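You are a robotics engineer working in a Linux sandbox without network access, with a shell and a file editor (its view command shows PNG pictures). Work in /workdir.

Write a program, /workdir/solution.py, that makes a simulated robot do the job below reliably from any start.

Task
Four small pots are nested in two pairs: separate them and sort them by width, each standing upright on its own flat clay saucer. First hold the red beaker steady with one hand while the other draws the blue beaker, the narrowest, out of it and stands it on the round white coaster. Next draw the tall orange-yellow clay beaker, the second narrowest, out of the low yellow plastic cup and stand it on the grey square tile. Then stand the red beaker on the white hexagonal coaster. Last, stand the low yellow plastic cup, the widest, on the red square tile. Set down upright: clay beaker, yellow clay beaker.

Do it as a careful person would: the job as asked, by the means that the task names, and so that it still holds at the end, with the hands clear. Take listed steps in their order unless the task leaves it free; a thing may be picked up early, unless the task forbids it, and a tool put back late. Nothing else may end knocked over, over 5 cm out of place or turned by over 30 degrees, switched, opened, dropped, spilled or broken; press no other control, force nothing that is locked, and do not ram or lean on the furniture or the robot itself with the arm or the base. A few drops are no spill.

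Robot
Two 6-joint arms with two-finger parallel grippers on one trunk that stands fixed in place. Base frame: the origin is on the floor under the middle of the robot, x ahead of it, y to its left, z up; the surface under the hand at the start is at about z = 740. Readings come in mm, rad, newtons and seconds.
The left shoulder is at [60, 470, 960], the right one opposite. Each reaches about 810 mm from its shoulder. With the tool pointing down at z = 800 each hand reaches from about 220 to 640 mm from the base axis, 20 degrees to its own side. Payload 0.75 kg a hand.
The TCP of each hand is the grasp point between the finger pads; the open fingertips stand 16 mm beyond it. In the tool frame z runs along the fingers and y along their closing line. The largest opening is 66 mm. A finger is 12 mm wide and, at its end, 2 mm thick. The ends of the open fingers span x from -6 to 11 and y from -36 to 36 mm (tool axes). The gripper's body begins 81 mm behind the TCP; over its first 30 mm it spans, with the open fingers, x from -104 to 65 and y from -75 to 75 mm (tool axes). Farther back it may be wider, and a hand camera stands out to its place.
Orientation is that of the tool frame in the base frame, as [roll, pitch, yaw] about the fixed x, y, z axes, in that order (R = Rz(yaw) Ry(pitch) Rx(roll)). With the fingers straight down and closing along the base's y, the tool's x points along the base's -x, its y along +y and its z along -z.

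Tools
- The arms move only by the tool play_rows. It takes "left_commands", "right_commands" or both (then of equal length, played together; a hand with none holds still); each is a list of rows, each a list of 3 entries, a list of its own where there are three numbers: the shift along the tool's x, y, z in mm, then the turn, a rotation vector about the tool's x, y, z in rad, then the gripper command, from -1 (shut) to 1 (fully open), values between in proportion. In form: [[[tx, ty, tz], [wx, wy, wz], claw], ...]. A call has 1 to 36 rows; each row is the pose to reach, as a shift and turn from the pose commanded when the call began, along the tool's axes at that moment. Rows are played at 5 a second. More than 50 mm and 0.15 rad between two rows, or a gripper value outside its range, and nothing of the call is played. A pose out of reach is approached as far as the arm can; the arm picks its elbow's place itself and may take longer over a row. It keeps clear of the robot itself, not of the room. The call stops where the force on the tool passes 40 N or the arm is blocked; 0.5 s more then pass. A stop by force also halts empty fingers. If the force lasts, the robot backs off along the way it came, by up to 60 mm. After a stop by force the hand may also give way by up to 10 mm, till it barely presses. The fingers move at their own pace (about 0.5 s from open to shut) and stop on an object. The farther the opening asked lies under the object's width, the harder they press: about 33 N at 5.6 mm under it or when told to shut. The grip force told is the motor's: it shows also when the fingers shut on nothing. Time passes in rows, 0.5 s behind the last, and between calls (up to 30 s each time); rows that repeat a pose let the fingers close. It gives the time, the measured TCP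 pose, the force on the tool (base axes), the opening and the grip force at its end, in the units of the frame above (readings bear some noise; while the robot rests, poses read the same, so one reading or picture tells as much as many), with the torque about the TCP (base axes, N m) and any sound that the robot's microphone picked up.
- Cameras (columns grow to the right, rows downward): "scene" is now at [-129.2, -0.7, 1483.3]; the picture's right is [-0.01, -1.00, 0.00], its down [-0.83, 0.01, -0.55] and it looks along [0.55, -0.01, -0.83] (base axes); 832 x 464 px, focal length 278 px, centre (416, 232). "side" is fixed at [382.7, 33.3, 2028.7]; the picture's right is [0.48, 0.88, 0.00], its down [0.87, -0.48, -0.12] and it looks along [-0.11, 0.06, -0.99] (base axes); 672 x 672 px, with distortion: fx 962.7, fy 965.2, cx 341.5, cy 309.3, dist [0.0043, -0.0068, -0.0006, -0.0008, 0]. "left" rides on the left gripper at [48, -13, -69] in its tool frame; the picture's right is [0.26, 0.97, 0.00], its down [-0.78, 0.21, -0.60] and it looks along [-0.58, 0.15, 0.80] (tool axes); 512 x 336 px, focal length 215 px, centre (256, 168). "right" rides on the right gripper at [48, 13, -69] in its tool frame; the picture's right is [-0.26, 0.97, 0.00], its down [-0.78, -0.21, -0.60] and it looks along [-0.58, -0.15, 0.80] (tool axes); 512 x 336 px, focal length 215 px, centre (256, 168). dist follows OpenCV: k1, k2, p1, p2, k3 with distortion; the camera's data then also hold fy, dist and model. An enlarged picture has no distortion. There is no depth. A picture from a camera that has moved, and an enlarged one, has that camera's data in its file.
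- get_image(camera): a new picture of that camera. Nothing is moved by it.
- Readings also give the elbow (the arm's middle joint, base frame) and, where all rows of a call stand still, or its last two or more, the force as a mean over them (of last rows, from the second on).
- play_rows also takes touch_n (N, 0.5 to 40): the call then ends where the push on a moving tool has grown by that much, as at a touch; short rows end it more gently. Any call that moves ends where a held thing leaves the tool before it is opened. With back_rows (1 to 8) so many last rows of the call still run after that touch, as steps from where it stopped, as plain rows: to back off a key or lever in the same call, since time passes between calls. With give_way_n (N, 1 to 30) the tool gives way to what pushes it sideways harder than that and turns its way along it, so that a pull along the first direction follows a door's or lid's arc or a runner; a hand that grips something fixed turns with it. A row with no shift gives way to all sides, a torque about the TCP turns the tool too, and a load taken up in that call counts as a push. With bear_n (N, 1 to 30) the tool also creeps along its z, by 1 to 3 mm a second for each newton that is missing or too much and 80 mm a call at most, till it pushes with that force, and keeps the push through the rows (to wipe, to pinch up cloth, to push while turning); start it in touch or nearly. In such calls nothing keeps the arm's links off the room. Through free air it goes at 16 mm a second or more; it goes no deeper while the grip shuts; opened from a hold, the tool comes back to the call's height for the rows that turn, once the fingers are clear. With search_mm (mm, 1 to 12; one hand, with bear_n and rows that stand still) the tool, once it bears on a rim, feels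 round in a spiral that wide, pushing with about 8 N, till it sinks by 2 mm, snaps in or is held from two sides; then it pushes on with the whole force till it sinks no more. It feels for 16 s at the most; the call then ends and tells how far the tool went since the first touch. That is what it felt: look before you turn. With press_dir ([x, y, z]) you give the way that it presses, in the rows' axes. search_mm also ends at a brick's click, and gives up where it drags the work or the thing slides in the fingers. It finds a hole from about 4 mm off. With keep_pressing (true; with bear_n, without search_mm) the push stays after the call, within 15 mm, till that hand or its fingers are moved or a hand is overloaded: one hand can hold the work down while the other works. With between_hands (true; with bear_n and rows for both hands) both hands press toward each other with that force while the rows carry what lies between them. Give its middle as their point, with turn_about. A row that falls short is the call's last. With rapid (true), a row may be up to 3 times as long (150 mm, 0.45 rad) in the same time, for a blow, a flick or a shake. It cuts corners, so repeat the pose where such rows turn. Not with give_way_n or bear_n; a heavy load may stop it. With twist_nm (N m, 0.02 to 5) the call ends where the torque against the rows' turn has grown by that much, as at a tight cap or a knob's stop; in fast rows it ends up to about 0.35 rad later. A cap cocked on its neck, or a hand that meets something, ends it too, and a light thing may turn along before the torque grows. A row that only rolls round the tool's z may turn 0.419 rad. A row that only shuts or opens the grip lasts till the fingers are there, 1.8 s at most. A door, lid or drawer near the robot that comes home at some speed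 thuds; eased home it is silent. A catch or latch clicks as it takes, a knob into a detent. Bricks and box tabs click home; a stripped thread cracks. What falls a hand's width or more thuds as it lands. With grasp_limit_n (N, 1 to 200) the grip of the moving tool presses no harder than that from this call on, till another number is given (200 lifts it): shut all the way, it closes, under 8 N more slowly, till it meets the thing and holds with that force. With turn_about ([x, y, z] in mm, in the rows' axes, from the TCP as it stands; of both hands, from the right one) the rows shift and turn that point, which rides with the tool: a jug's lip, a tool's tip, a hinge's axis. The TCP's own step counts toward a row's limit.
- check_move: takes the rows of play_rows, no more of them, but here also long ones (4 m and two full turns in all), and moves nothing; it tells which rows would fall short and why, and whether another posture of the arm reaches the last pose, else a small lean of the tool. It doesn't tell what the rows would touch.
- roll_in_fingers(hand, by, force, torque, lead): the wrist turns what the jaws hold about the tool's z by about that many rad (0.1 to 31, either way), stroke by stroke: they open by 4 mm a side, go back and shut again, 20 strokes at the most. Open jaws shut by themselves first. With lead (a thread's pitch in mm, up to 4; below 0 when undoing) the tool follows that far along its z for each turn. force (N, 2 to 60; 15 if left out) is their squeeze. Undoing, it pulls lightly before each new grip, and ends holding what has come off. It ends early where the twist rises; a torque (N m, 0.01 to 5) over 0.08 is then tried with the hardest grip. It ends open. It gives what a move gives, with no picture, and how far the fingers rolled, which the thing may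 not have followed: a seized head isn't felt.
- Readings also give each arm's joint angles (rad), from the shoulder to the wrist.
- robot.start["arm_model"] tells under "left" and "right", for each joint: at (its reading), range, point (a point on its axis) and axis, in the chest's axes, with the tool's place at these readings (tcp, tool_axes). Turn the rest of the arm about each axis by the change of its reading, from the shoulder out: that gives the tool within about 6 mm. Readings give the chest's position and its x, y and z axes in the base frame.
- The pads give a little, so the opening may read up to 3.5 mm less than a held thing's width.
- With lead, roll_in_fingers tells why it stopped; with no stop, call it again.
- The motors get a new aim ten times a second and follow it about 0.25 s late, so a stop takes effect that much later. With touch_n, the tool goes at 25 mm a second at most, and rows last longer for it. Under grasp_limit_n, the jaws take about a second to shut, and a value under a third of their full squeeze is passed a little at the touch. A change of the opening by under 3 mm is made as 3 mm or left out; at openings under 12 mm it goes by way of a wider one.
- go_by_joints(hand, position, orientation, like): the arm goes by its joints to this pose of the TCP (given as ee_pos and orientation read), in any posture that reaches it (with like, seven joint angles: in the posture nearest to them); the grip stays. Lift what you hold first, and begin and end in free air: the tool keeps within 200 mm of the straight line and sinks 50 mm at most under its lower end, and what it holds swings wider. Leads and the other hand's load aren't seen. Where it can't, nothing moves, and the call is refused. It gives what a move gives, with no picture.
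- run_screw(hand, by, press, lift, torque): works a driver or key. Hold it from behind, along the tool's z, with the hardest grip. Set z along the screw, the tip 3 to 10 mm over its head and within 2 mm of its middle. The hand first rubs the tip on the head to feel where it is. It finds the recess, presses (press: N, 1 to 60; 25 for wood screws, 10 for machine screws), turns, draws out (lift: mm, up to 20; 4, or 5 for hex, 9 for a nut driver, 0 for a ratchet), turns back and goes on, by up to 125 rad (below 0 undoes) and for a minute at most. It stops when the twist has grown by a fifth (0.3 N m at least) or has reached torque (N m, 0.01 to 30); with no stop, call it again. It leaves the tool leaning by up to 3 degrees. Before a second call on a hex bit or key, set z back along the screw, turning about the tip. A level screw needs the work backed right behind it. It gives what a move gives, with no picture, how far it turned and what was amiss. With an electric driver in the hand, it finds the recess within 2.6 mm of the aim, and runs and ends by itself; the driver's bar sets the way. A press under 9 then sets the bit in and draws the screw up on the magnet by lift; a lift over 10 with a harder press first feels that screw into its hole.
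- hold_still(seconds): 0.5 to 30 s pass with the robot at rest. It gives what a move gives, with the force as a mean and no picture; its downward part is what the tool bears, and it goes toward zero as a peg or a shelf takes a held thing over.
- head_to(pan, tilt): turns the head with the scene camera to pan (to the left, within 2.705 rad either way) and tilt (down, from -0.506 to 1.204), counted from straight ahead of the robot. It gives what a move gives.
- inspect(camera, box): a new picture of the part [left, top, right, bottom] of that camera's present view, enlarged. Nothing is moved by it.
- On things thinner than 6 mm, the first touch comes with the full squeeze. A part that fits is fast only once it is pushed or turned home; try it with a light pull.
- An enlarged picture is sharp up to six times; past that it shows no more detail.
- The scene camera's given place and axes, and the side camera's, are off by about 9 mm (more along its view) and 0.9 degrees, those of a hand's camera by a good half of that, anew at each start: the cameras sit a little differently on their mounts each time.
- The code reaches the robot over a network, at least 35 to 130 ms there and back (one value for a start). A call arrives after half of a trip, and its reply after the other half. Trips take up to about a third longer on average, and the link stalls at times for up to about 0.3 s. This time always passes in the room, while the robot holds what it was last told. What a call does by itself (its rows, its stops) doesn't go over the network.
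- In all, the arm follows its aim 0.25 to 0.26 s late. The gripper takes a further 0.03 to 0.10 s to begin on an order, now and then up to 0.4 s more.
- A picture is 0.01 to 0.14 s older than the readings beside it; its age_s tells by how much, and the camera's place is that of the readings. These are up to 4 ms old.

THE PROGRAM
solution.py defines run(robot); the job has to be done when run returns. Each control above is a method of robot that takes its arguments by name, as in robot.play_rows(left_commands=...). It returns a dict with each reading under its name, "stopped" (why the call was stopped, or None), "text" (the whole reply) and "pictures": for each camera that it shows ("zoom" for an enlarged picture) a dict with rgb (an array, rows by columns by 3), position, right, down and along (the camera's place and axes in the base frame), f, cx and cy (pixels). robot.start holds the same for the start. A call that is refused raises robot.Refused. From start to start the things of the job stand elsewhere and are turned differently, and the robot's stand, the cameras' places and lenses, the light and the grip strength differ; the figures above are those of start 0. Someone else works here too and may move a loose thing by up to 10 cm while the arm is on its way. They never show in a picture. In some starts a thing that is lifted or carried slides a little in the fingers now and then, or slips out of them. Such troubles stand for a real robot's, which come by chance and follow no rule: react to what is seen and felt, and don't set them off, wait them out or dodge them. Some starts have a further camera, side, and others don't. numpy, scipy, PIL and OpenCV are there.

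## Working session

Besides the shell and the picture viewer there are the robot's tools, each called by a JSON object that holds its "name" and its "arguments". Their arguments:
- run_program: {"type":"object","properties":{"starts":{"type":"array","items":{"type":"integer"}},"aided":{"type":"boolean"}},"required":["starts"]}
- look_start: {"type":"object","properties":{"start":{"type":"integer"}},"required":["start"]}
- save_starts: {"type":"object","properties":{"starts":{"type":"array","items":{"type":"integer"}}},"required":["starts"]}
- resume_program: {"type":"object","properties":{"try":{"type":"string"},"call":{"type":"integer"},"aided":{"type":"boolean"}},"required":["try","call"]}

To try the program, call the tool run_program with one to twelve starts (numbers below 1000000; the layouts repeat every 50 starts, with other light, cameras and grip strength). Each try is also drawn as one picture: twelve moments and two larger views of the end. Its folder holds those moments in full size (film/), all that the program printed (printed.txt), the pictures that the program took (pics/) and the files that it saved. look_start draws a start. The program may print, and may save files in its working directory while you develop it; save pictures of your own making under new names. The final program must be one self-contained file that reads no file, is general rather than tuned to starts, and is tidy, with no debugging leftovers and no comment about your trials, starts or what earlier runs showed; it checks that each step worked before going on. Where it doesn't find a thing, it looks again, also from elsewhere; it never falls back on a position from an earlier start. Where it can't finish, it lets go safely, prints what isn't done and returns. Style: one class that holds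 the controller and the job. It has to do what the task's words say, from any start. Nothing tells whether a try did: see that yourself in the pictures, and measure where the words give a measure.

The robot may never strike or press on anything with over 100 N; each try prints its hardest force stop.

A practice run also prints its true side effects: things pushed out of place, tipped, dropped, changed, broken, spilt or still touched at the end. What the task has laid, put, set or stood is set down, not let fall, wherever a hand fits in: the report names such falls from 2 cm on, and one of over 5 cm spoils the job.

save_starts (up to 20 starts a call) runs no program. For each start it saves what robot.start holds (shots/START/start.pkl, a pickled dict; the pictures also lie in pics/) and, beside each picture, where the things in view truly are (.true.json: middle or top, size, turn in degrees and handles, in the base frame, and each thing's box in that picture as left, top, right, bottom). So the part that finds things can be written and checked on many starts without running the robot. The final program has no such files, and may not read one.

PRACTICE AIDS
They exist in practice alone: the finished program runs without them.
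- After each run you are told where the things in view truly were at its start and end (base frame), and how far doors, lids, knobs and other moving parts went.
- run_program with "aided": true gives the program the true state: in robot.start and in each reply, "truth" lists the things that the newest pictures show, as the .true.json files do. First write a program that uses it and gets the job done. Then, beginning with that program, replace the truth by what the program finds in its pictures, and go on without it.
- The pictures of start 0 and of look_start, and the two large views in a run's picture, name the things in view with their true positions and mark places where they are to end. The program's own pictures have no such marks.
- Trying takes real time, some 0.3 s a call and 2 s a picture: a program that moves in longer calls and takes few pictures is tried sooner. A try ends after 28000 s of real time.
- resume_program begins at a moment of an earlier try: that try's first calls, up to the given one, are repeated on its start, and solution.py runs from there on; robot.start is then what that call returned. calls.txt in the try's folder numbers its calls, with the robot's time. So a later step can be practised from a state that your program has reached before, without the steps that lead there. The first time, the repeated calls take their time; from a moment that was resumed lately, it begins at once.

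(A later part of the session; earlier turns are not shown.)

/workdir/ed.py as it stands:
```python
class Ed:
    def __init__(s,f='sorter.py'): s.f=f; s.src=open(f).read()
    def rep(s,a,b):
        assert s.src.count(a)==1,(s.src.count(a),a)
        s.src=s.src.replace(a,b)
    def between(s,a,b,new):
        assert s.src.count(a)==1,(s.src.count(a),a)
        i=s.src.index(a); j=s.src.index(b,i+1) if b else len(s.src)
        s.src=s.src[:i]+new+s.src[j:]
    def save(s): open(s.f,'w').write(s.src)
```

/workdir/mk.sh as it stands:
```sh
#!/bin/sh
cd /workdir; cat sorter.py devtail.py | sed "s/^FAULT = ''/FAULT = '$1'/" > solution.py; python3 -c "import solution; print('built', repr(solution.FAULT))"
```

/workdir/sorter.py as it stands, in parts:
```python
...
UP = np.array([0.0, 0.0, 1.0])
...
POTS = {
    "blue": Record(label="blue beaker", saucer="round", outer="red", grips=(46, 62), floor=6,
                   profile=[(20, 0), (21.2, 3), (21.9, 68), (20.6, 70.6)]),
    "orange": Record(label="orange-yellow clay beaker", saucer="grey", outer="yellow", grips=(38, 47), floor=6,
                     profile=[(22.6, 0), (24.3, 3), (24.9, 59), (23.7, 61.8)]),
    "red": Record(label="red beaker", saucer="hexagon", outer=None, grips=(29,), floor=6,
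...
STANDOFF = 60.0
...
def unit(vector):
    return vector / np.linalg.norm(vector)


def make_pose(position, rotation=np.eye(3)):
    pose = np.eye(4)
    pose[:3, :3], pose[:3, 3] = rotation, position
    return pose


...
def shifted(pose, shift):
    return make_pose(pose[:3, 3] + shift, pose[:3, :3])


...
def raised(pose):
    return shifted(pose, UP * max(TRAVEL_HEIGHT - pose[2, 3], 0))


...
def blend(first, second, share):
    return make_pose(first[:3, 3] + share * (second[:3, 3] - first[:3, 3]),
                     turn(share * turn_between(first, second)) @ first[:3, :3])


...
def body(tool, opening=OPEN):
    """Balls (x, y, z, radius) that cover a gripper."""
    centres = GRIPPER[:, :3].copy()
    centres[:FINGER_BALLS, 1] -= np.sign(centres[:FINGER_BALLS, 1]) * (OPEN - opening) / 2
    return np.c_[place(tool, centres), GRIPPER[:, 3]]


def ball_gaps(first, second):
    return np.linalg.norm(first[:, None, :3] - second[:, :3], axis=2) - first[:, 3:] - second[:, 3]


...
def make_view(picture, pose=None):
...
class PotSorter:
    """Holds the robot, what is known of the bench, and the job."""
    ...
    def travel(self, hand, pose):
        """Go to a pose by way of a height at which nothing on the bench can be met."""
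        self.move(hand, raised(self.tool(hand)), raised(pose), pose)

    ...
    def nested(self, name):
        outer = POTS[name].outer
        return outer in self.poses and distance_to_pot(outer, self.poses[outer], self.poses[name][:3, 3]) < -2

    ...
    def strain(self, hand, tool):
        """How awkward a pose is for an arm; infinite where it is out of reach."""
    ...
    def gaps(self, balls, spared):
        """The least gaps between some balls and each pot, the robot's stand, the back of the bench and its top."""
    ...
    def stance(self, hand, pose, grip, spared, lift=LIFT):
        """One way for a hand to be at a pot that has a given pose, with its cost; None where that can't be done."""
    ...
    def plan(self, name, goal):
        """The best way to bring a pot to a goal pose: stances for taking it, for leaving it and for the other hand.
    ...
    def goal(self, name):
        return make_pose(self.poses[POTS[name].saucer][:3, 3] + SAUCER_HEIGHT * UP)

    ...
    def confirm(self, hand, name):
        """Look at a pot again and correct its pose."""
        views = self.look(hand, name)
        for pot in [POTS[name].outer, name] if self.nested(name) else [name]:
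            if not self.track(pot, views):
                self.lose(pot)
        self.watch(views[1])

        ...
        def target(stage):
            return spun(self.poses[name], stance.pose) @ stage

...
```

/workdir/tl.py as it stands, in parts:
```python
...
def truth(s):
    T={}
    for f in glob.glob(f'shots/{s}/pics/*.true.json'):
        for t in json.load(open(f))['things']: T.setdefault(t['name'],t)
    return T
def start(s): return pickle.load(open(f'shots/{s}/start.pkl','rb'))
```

```bash
cd /workdir && cp sorter.py sorter_025.py && cat > edit22.py <<'E'
from ed import Ed
e=Ed()
e.rep('''STANDOFF = 60.0
''','''STANDOFF, ENTRY = 60.0, 24.0
''')
e.rep('''def surface(name):
''','''def approach(grip):
    """Tool poses, in a pot's frame, on the way to a grip: backed off along the fingers, beside the pot, round it."""
    tool = np.linalg.inv(grip)
    return [tool @ make_pose(-STANDOFF * UP), shifted(tool, -ENTRY * unit(tool[:3, 2] * [1, 1, 0])), tool]


def surface(name):
''')
e.rep('''        tool = pose @ np.linalg.inv(grip)
        if self.strain(hand, tool) == np.inf:
            return None
        standoff = tool @ make_pose(-STANDOFF * UP)
        above = raised(standoff)
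        route = [tool, standoff, shifted(tool, lift * UP), blend(standoff, above, 0.5), above]
''','''        standoff, entry, tool = pose @ approach(grip)
        if self.strain(hand, tool) == np.inf:
            return None
        above = raised(standoff)
        route = [above, blend(above, standoff, 0.5), standoff, blend(standoff, entry, 0.5), entry, tool,
                 shifted(tool, lift * UP)]
''')
e.rep('''        hand, tool = stance.hand, np.linalg.inv(stance.grip)
        standoff = tool @ make_pose(-STANDOFF * UP)
        entry = shifted(tool, -24 * unit(tool[:3, 2] * [1, 1, 0]))
        self.travel(hand, raised(target(standoff)))
        self.confirm(hand, name)
        for stage in (standoff, entry, tool):
''','''        hand, stages = stance.hand, approach(stance.grip)
        self.travel(hand, raised(target(stages[0])))
        self.confirm(hand, name)
        for stage in stages:
''')
e.save()
E
python3 edit22.py && cat > t36.py <<'E'
"""old vs new plans: true least gap along the real approach and let-go path"""
import time,sys,importlib; from tl import *
import numpy as np
NM={'red':'red clay beaker','blue':'blue clay beaker','orange':'yellow clay beaker','yellow':'yellow slip cup','round':'round clay coaster','hexagon':'hexagonal clay coaster','grey':'damp clay tile','tile':'red clay ornament'}
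import sorter as N
def mingap(P,st,spared,take):
    s,e,t=st.pose@N.approach(st.grip)
    way=[N.raised(s),s,e,t,N.shifted(t,N.UP*70)] if take else [t,N.raised(t)]
    balls=np.concatenate([N.body(N.blend(a,b,x)) for a,b in zip(way,way[1:]) for x in np.linspace(0,1,9)])
    return P.gaps(balls,spared)[:-1].min(),balls
def hd(st):
    z=st.tool[:3,2]; return f"{st.hand[0]}{np.degrees(np.arctan2(z[1],z[0])):.0f}/{np.degrees(np.arccos(-z[2])):.0f}"
for s in range(int(sys.argv[1]),int(sys.argv[2])):
  for mod in sys.argv[3:]:
    M=importlib.import_module(mod)
    T=truth(s); P=M.PotSorter(M.Record(start=start(s))); P.scene=M.make_view(P.readings['pictures']['scene'])
    P.poses={n:M.make_pose([*T[NM[n]]['centre'][:2],T[NM[n]]['foot_top_z'][0]]) for n in M.THINGS}
    out=[]; t0=time.time()
    for n in M.POTS:
        p=P.plan(n,P.goal(n)); grp=[n]+([M.POTS[n].outer] if P.nested(n) else [])
        if p.cost==np.inf: out.append(n+' NONE')
        else:
            g1,b1=mingap(P,p.take,grp,1); g2,b2=mingap(P,p.leave,[n],0)
            x=f"{p.cost:4.1f} {hd(p.take)}>{hd(p.leave)} g{g1:.0f},{g2:.0f}"
            if p.hold: x+=f" H{hd(p.hold)} g{mingap(P,p.hold,grp,1)[0]:.0f} x{N.ball_gaps(np.r_[b1,b2],N.body(p.hold.tool,55)).min():.0f}"
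            out.append(x)
        P.poses[n]=P.goal(n)
    print(s,mod[-3:],' | '.join(out),round(time.time()-t0,1),flush=True)
E
(python3 t36.py 0 20 sorter_025 sorter > /tmp/a.txt &  python3 t36.py 20 40 sorter_025 sorter > /tmp/b.txt; wait); cat /tmp/a.txt /tmp/b.txt
```

```text
0 025 13.3 l-90/40>l-90/40 g68,41 Hr90/58 g14 x10 |  1.2 r130/20>r120/20 g66,59 |  3.8 l-10/10>l0/10 g41,29 |  3.8 l-130/20>l-120/20 g47,37 5.2
0 ter 13.3 l-90/40>l-90/40 g68,41 Hr90/58 g14 x10 |  1.3 r130/20>r110/20 g66,63 |  4.0 l-10/10>l0/10 g41,29 |  4.5 l-130/20>l-120/20 g47,37 5.3
1 025 15.2 l-130/40>l-50/40 g61,16 Hr50/58 g15 x11 |  1.3 r110/30>r90/30 g93,42 |  1.8 l-110/20>l-120/20 g56,63 |  7.3 r90/40>r50/40 g25,19 3.6
1 ter 16.1 l-100/40>l-50/40 g103,16 Hr80/58 g15 x11 |  1.4 r120/20>r90/20 g93,42 |  1.9 l-110/20>l-110/20 g56,67 |  7.9 r90/30>r40/30 g43,23 3.8
2 025 11.5 l-70/40>l-80/40 g81,42 Hr110/58 g18 x10 |  1.2 r110/20>r100/20 g88,73 |  2.7 l-100/30>l-80/30 g21,31 |  5.6 r-10/20>r10/20 g29,37 4.6
2 ter 11.8 l-80/40>l-80/40 g99,42 Hr100/58 g15 x10 |  1.2 r110/20>r100/20 g88,73 |  3.0 l-90/20>l-70/20 g41,34 |  5.7 r-10/20>r10/20 g29,37 5.3
3 025 14.6 r100/50>r70/50 g41,31 Hl-80/58 g42 x11 |  2.2 r30/10>r20/10 g48,41 |  4.6 l-20/10>l-20/10 g43,21 |  4.0 r120/30>r110/30 g75,27 5.2
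3 ter 14.8 l-90/40>l-80/40 g68,21 Hr90/58 g14 x10 |  2.3 r30/10>r20/10 g48,41 |  4.9 l20/20>l10/20 g32,23 |  4.1 r120/30>r110/30 g75,27 5.7
4 025 17.5 l-80/40>l-50/40 g16,16 Hr100/58 g15 x10 |  1.8 r120/20>r110/20 g41,28 |  4.4 l-110/20>l-60/20 g27,21 |  4.0 r120/30>r110/30 g32,30 5.2
4 ter 18.1 l-80/40>l-50/40 g16,16 Hr100/58 g15 x10 |  2.0 r120/20>r100/20 g41,28 |  4.7 l-110/20>l-60/20 g27,21 |  4.6 r120/30>r100/30 g32,39 6.1
5 025 15.9 l-90/40>l-50/40 g68,16 Hr90/58 g14 x10 |  1.4 r130/20>r120/20 g64,44 |  3.6 l-10/10>l0/10 g41,39 |  4.0 l-130/20>l-110/20 g51,32 5.4
5 ter 15.9 l-90/40>l-50/40 g68,16 Hr90/58 g14 x10 |  1.5 r130/20>r120/20 g64,44 |  3.8 l-10/10>l0/10 g41,39 |  4.5 l-130/20>l-120/20 g51,25 5.7
6 025 12.3 l-130/40>l-120/40 g60,56 Hr50/58 g15 x10 |  1.2 r120/20>r110/20 g91,40 |  3.7 l0/20>l-10/20 g35,37 |  3.5 l-120/30>l-120/30 g50,40 4.8
6 ter 13.6 l-130/40>l-120/40 g60,56 Hr50/58 g15 x10 |  1.3 r120/20>r110/20 g91,40 |  3.8 l0/20>l-10/20 g35,37 |  3.9 l-120/30>l-120/30 g50,40 4.6
7 025 12.1 l-70/40>l-60/40 g81,34 Hr110/58 g18 x9 |  2.4 r20/20>r20/20 g83,30 |  1.8 l-120/30>l-120/30 g83,47 |  5.5 r100/40>r80/40 g57,21 4.6
7 ter 12.6 l-80/40>l-60/40 g99,34 Hr100/58 g15 x10 |  2.4 r20/20>r20/20 g83,30 |  1.8 l-120/30>l-120/30 g83,47 |  6.6 r100/30>r70/30 g58,23 4.8
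8 025 15.0 l-130/40>l-50/40 g27,16 Hr50/58 g15 x11 |  1.5 r120/20>r110/20 g52,28 |  4.4 l0/20>l10/20 g80,24 |  4.2 l-110/30>l-80/30 g52,27 3.9
8 ter 15.8 l-100/40>l-50/40 g62,16 Hr80/58 g15 x11 |  1.6 r120/20>r100/20 g52,28 |  4.5 l-20/10>l0/10 g65,18 |  4.4 l-110/30>l-80/30 g52,27 4.6
9 025 14.0 l-90/40>l-50/40 g118,16 Hr90/58 g14 x10 |  1.1 r120/20>r110/20 g125,98 |  1.6 l-110/20>l-110/20 g107,62 |  4.6 r30/10>r30/10 g39,38 4.6
9 ter 14.1 l-90/40>l-50/40 g118,16 Hr90/58 g14 x10 |  1.1 r120/20>r110/20 g125,98 |  1.7 l-110/20>l-110/20 g107,62 |  4.9 r30/10>r30/10 g39,38 4.9
10 025 15.6 l-70/50>l-50/50 g29,16 Hr110/58 g18 x9 |  1.2 r120/20>r110/20 g85,85 |  2.8 l-110/20>l-90/20 g52,30 |  5.2 r30/10>r30/10 g46,36 4.9
10 ter 16.2 l-80/40>l-50/40 g50,16 Hr100/58 g15 x10 |  1.3 r120/20>r110/20 g85,85 |  3.1 l-110/20>l-80/20 g52,34 |  5.3 r30/10>r30/10 g46,36 5.4
11 025 12.5 l-70/50>l-90/50 g29,67 Hr110/58 g18 x10 |  1.3 r120/20>r110/20 g73,64 |  4.1 l10/20>l0/20 g29,43 |  5.5 r20/20>r20/20 g33,28 4.8
11 ter 12.6 l-80/40>l-90/40 g50,67 Hr100/58 g15 x10 |  1.3 r110/20>r100/20 g78,69 |  4.3 l20/20>l0/20 g32,43 |  5.6 r20/20>r20/20 g33,28 5.4
12 025 15.5 l-70/50>l-50/50 g29,16 Hr110/58 g18 x9 |  1.7 r120/20>r110/20 g75,28 |  3.6 l-20/20>l-20/20 g32,34 |  4.4 l-100/30>l-120/30 g55,27 4.9
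12 ter 16.3 l-70/50>l-50/50 g29,16 Hr110/58 g18 x9 |  1.8 r120/20>r100/20 g75,28 |  3.8 l-20/20>l-20/20 g32,34 |  4.6 l-90/30>l-100/30 g56,27 5.5
13 025 14.9 l-130/40>l-50/40 g82,16 Hr50/58 g15 x10 |  1.0 r120/20>r110/20 g115,109 |  2.9 l-20/10>l-20/10 g93,37 |  3.8 r120/30>r90/30 g25,52 4.0
13 ter 15.9 l-100/40>l-50/40 g125,16 Hr80/58 g15 x10 |  1.0 r120/20>r110/20 g115,109 |  3.0 l-20/10>l-20/10 g93,37 |  4.3 r120/30>r90/30 g25,52 4.6
14 025 15.1 l-70/50>l-50/50 g29,16 Hr110/58 g18 x9 |  1.7 r120/20>r110/20 g85,28 |  3.6 l-20/20>l-20/20 g32,35 |  5.5 r20/20>r20/20 g33,27 5.2
14 ter 15.8 l-80/40>l-50/40 g50,16 Hr100/58 g15 x10 |  1.8 r120/20>r100/20 g85,28 |  3.8 l-20/20>l-20/20 g32,35 |  5.6 r-10/20>r10/20 g30,37 5.6
15 025 11.9 l-130/40>l-120/40 g58,46 Hr50/58 g15 x11 |  1.4 r120/20>r110/20 g89,28 |  3.2 l0/20>l-20/20 g80,42 |  5.6 r30/30>r20/30 g63,31 4.2
15 ter 13.2 l-130/40>l-110/40 g58,55 Hr50/58 g15 x11 |  1.5 r120/20>r100/20 g89,28 |  3.3 l-20/10>l-10/10 g69,34 |  5.8 r20/30>r20/30 g60,31 4.6
16 025 11.6 l-140/40>l-130/40 g31,55 Hr40/58 g1 x11 |  1.3 r100/20>r90/20 g79,44 |  3.1 l-20/20>l-20/20 g67,37 |  5.3 r10/20>r20/20 g39,27 4.8
16 ter 11.8 l-90/40>l-100/40 g91,79 Hr90/58 g14 x11 |  1.3 r100/20>r90/20 g79,44 |  3.2 l-20/20>l-20/20 g67,37 |  5.4 r10/20>r20/20 g39,27 5.1
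17 025 11.4 l-70/40>l-90/40 g81,69 Hr110/58 g18 x10 |  2.0 r30/10>r20/10 g98,41 |  2.0 l-130/20>l-130/20 g24,58 |  6.0 r90/30>r30/30 g36,26 4.2
17 ter 11.7 l-80/40>l-90/40 g99,69 Hr100/58 g15 x10 |  2.1 r30/10>r20/10 g98,41 |  2.3 l-140/20>l-130/20 g36,58 |  6.2 r90/30>r30/30 g36,26 4.7
18 025 13.8 l-90/40>l-60/40 g68,37 Hr90/58 g14 x10 |  1.6 r130/20>r120/20 g86,28 |  3.7 l-10/10>l0/10 g41,29 |  4.8 l-110/30>l-70/30 g74,33 4.2
18 ter 13.8 l-90/40>l-70/40 g68,27 Hr90/58 g14 x10 |  1.8 r130/20>r110/20 g86,28 |  3.9 l-10/10>l0/10 g41,29 |  5.2 l-30/20>l-20/20 g33,48 4.4
19 025 13.1 l-90/40>l-100/40 g68,57 Hr90/58 g14 x11 |  1.6 r120/20>r100/20 g40,37 |  4.6 l40/20>l10/20 g31,37 |  4.6 r120/30>r110/30 g21,25 4.4
19 ter 13.1 l-90/40>l-100/40 g68,57 Hr90/58 g14 x11 |  1.8 r120/20>r100/20 g40,37 |  4.9 l40/20>l10/20 g31,37 |  5.3 l-100/30>l-110/30 g25,25 4.7
20 025 14.8 l-70/50>l-50/50 g29,16 Hr110/58 g18 x10 |  1.2 r120/20>r110/20 g85,62 |  2.5 l-110/20>l-90/20 g59,30 |  5.9 r80/10>r80/10 g13,36 5.3
20 ter 15.4 l-80/40>l-50/40 g50,16 Hr100/58 g15 x10 |  1.3 r120/20>r110/20 g85,62 |  2.7 l-110/20>l-90/20 g59,30 |  6.5 r0/20>r30/20 g31,26 5.2
21 025 14.4 l-80/40>l-90/40 g16,53 Hr100/58 g15 x10 |  3.2 r50/10>r30/10 g15,34 |  4.7 l-30/10>l-20/10 g-3,28 |  7.0 l-110/30>l-30/30 g34,26 4.8
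21 ter 15.0 l-80/40>l-90/40 g16,53 Hr100/58 g15 x10 |  3.4 r110/20>r50/20 g37,27 |  5.7 l-100/10>l-20/10 g21,28 |  7.1 l-110/30>l-30/30 g34,26 5.3
22 025 18.0 l-80/40>l-50/40 g16,16 Hr100/58 g15 x10 |  3.2 r120/20>r70/20 g41,24 |  5.5 l-110/20>l-20/20 g27,37 |  7.5 r100/30>r30/30 g14,26 4.6
22 ter 18.5 l-80/40>l-50/40 g16,16 Hr100/58 g15 x10 |  3.4 r110/20>r70/20 g37,24 |  5.8 l-110/20>l-20/20 g27,37 |  8.3 r90/20>r20/20 g18,27 5.2
23 025 12.6 l-70/50>l-90/50 g29,64 Hr110/58 g18 x9 |  1.2 r120/20>r110/20 g85,76 |  3.5 l-10/20>l-20/20 g29,51 |  5.2 r30/20>r20/20 g33,27 4.9
23 ter 12.9 l-80/40>l-90/40 g50,64 Hr100/58 g15 x10 |  1.3 r120/20>r110/20 g85,76 |  3.7 l-20/10>l-20/10 g43,34 |  5.4 r20/20>r20/20 g33,27 5.6
24 025 13.1 l-90/40>l-110/40 g68,61 Hr90/58 g14 x10 |  2.4 r20/10>r10/10 g44,29 |  4.0 r40/20>r20/20 g31,32 |  3.8 r110/30>r120/30 g55,33 5.9
24 ter 13.2 l-90/40>l-110/40 g68,61 Hr90/58 g14 x10 |  2.5 r20/10>r10/10 g44,29 |  4.3 r40/20>r20/20 g31,32 |  4.2 r120/20>r130/20 g47,35 6.5
25 025 13.0 l-70/50>l-90/50 g29,42 Hr110/58 g18 x9 |  1.6 r120/20>r110/20 g74,44 |  3.8 l-20/20>l-20/20 g32,27 |  4.1 l-100/30>l-120/30 g63,42 5.8
25 ter 13.2 l-90/40>l-90/40 g68,42 Hr90/58 g14 x10 |  1.6 r120/20>r110/20 g74,44 |  4.0 l-20/20>l-20/20 g32,27 |  4.2 l-110/40>l-100/40 g47,39 6.4
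26 025 13.1 l-70/50>l-60/50 g29,21 Hr110/58 g18 x10 |  1.8 r120/20>r100/20 g85,25 |  2.4 l-110/20>l-90/20 g77,31 |  5.3 r30/20>r20/20 g33,27 4.8
26 ter 13.5 l-80/40>l-50/40 g50,25 Hr100/58 g15 x10 |  1.9 r120/20>r90/20 g85,28 |  2.6 l-110/20>l-90/20 g77,31 |  5.5 r0/20>r0/20 g31,43 5.4
27 025 12.7 l-90/40>l-110/40 g68,55 Hr90/58 g14 x11 |  1.4 r110/20>r100/20 g66,44 |  4.1 l-20/10>l-20/10 g22,21 |  5.0 l-40/20>l-30/20 g32,48 4.7
27 ter 12.8 l-90/40>l-110/40 g68,55 Hr90/58 g14 x11 |  1.5 r110/20>r100/20 g66,44 |  4.6 l20/20>l-10/20 g32,37 |  5.2 l-80/20>l-40/20 g56,45 5.5
28 025 12.8 l-70/50>l-100/50 g29,93 Hr110/58 g18 x9 |  2.6 r20/20>r20/20 g33,30 |  3.4 l-20/10>l-20/10 g35,45 |  5.5 l-40/30>l-30/30 g18,33 5.1
28 ter 13.0 l-80/40>l-100/40 g50,90 Hr100/58 g15 x10 |  2.9 r20/20>r20/20 g33,30 |  3.7 l-20/10>l-20/10 g35,45 |  6.0 l-90/30>l-30/30 g68,33 5.4
29 025 16.5 l-80/40>l-50/40 g16,16 Hr100/58 g15 x10 |  1.6 r120/20>r110/20 g41,63 |  2.7 l-120/30>l-90/30 g43,40 |  4.8 r120/30>r80/30 g44,27 4.7
29 ter 17.0 l-80/40>l-50/40 g16,16 Hr100/58 g15 x10 |  1.6 r120/20>r110/20 g41,63 |  2.9 l-120/30>l-90/30 g43,40 |  4.9 r120/30>r80/30 g44,27 5.2
30 025 15.4 l-80/40>l-100/40 g16,45 Hr100/58 g15 x10 |  1.5 r120/20>r120/20 g41,50 |  6.2 r110/40>r50/40 g39,16 |  5.4 l-130/30>l-80/30 g55,21 5.0
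30 ter 16.0 l-80/40>l-100/40 g16,45 Hr100/58 g15 x10 |  1.6 r120/20>r120/20 g41,50 |  6.3 r110/40>r50/40 g39,16 |  5.8 l-130/30>l-80/30 g55,21 5.4
31 025 12.0 l-70/50>l-90/50 g29,50 Hr110/58 g18 x10 |  1.2 r120/20>r110/20 g85,60 |  3.7 l-10/20>l-20/20 g29,27 |  3.4 l-120/30>l-120/30 g53,61 5.3
31 ter 12.3 l-80/40>l-90/40 g50,50 Hr100/58 g15 x10 |  1.3 r120/20>r110/20 g85,60 |  3.9 l-20/10>l0/10 g43,29 |  3.5 l-120/30>l-120/30 g53,61 5.9
32 025 15.1 l-90/40>l-50/40 g68,16 Hr90/58 g14 x10 |  1.2 r120/20>r110/20 g85,73 |  3.1 l-20/10>l-20/10 g43,42 |  3.0 r130/30>r130/30 g64,62 4.9
32 ter 15.1 l-90/40>l-50/40 g68,16 Hr90/58 g14 x10 |  1.2 r120/20>r110/20 g85,73 |  3.3 l-20/10>l-20/10 g43,42 |  3.1 r130/30>r130/30 g64,62 5.6
33 025 15.1 l-70/50>l-50/50 g29,16 Hr110/58 g18 x9 |  2.0 r100/30>r70/30 g75,31 |  3.2 l-20/10>l-30/10 g43,38 |  4.0 r120/20>r120/20 g85,26 5.3
33 ter 15.6 l-80/40>l-50/40 g50,16 Hr100/58 g15 x10 |  2.1 r110/30>r70/30 g84,31 |  3.3 l-20/10>l-30/10 g43,38 |  4.5 r120/20>r90/20 g85,35 5.8
34 025 11.4 l-140/40>l-130/40 g41,59 Hr40/58 g1 x11 |  1.5 r110/20>r80/20 g82,39 |  3.5 l-10/20>l-10/20 g40,32 |  5.3 l-40/30>l-30/30 g63,26 5.2
34 ter 11.9 l-90/40>l-100/40 g103,83 Hr90/58 g14 x11 |  1.6 r110/20>r80/20 g82,39 |  3.7 l-20/10>l0/10 g36,40 |  5.4 l-30/30>l-20/30 g63,31 5.1
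35 025 14.1 l-70/40>l-50/40 g36,16 Hr110/58 g18 x10 |  1.2 r120/20>r110/20 g85,73 |  3.2 l-20/10>l-20/10 g43,36 |  5.1 r30/20>r30/20 g33,38 4.5
35 ter 14.5 l-80/40>l-50/40 g50,16 Hr100/58 g15 x10 |  1.3 r120/20>r110/20 g85,73 |  3.3 l-20/10>l-20/10 g43,36 |  5.3 r20/20>r20/20 g33,46 4.6
36 025 12.5 l-90/40>l-100/40 g68,58 Hr90/58 g14 x11 |  1.3 r110/20>r100/20 g67,62 |  4.0 r40/20>r20/20 g31,27 |  4.6 l-100/30>l-120/30 g30,35 4.6
36 ter 12.6 l-90/40>l-100/40 g68,58 Hr90/58 g14 x11 |  1.4 r110/20>r100/20 g67,62 |  4.3 r40/20>r20/20 g31,27 |  4.8 l-90/30>l-110/30 g33,38 5.1
37 025 18.6 l-80/40>l-50/40 g16,16 Hr100/58 g15 x10 |  1.5 r120/20>r110/20 g41,51 |  3.2 l-120/30>l-90/30 g43,34 |  6.5 r110/30>r50/30 g23,31 4.3
37 ter 19.2 l-80/40>l-50/40 g16,16 Hr100/58 g15 x10 |  1.6 r120/20>r100/20 g41,56 |  3.5 r110/40>r90/40 g39,34 |  7.0 r110/20>r40/20 g28,28 4.8
38 025 12.0 l-140/40>l-100/40 g49,32 Hr40/58 g1 x11 |  1.1 r110/20>r100/20 g92,65 |  3.2 l-10/20>l-20/20 g66,39 |  5.5 l-40/30>l-20/30 g44,30 4.1
38 ter 12.3 l-90/40>l-90/40 g113,45 Hr90/58 g14 x10 |  1.2 r110/20>r100/20 g92,65 |  3.8 l-10/20>l-20/20 g66,39 |  5.7 l-40/30>l-10/30 g44,33 4.4
39 025 12.0 l-140/40>l-130/40 g43,49 Hr40/58 g1 x11 |  1.1 r100/20>r90/20 g95,87 |  4.4 r60/30>r30/30 g59,26 |  4.7 r10/20>r20/20 g56,42 4.5
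39 ter 12.4 l-90/40>l-100/40 g107,66 Hr90/58 g14 x10 |  1.1 r100/20>r90/20 g95,87 |  4.6 l10/30>l-20/30 g28,31 |  4.9 r10/20>r20/20 g56,42 5.2
```

```bash
cd /workdir && ./mk.sh && awk 'length>120' sorter.py | wc -l
```

```text
built ''
0
```

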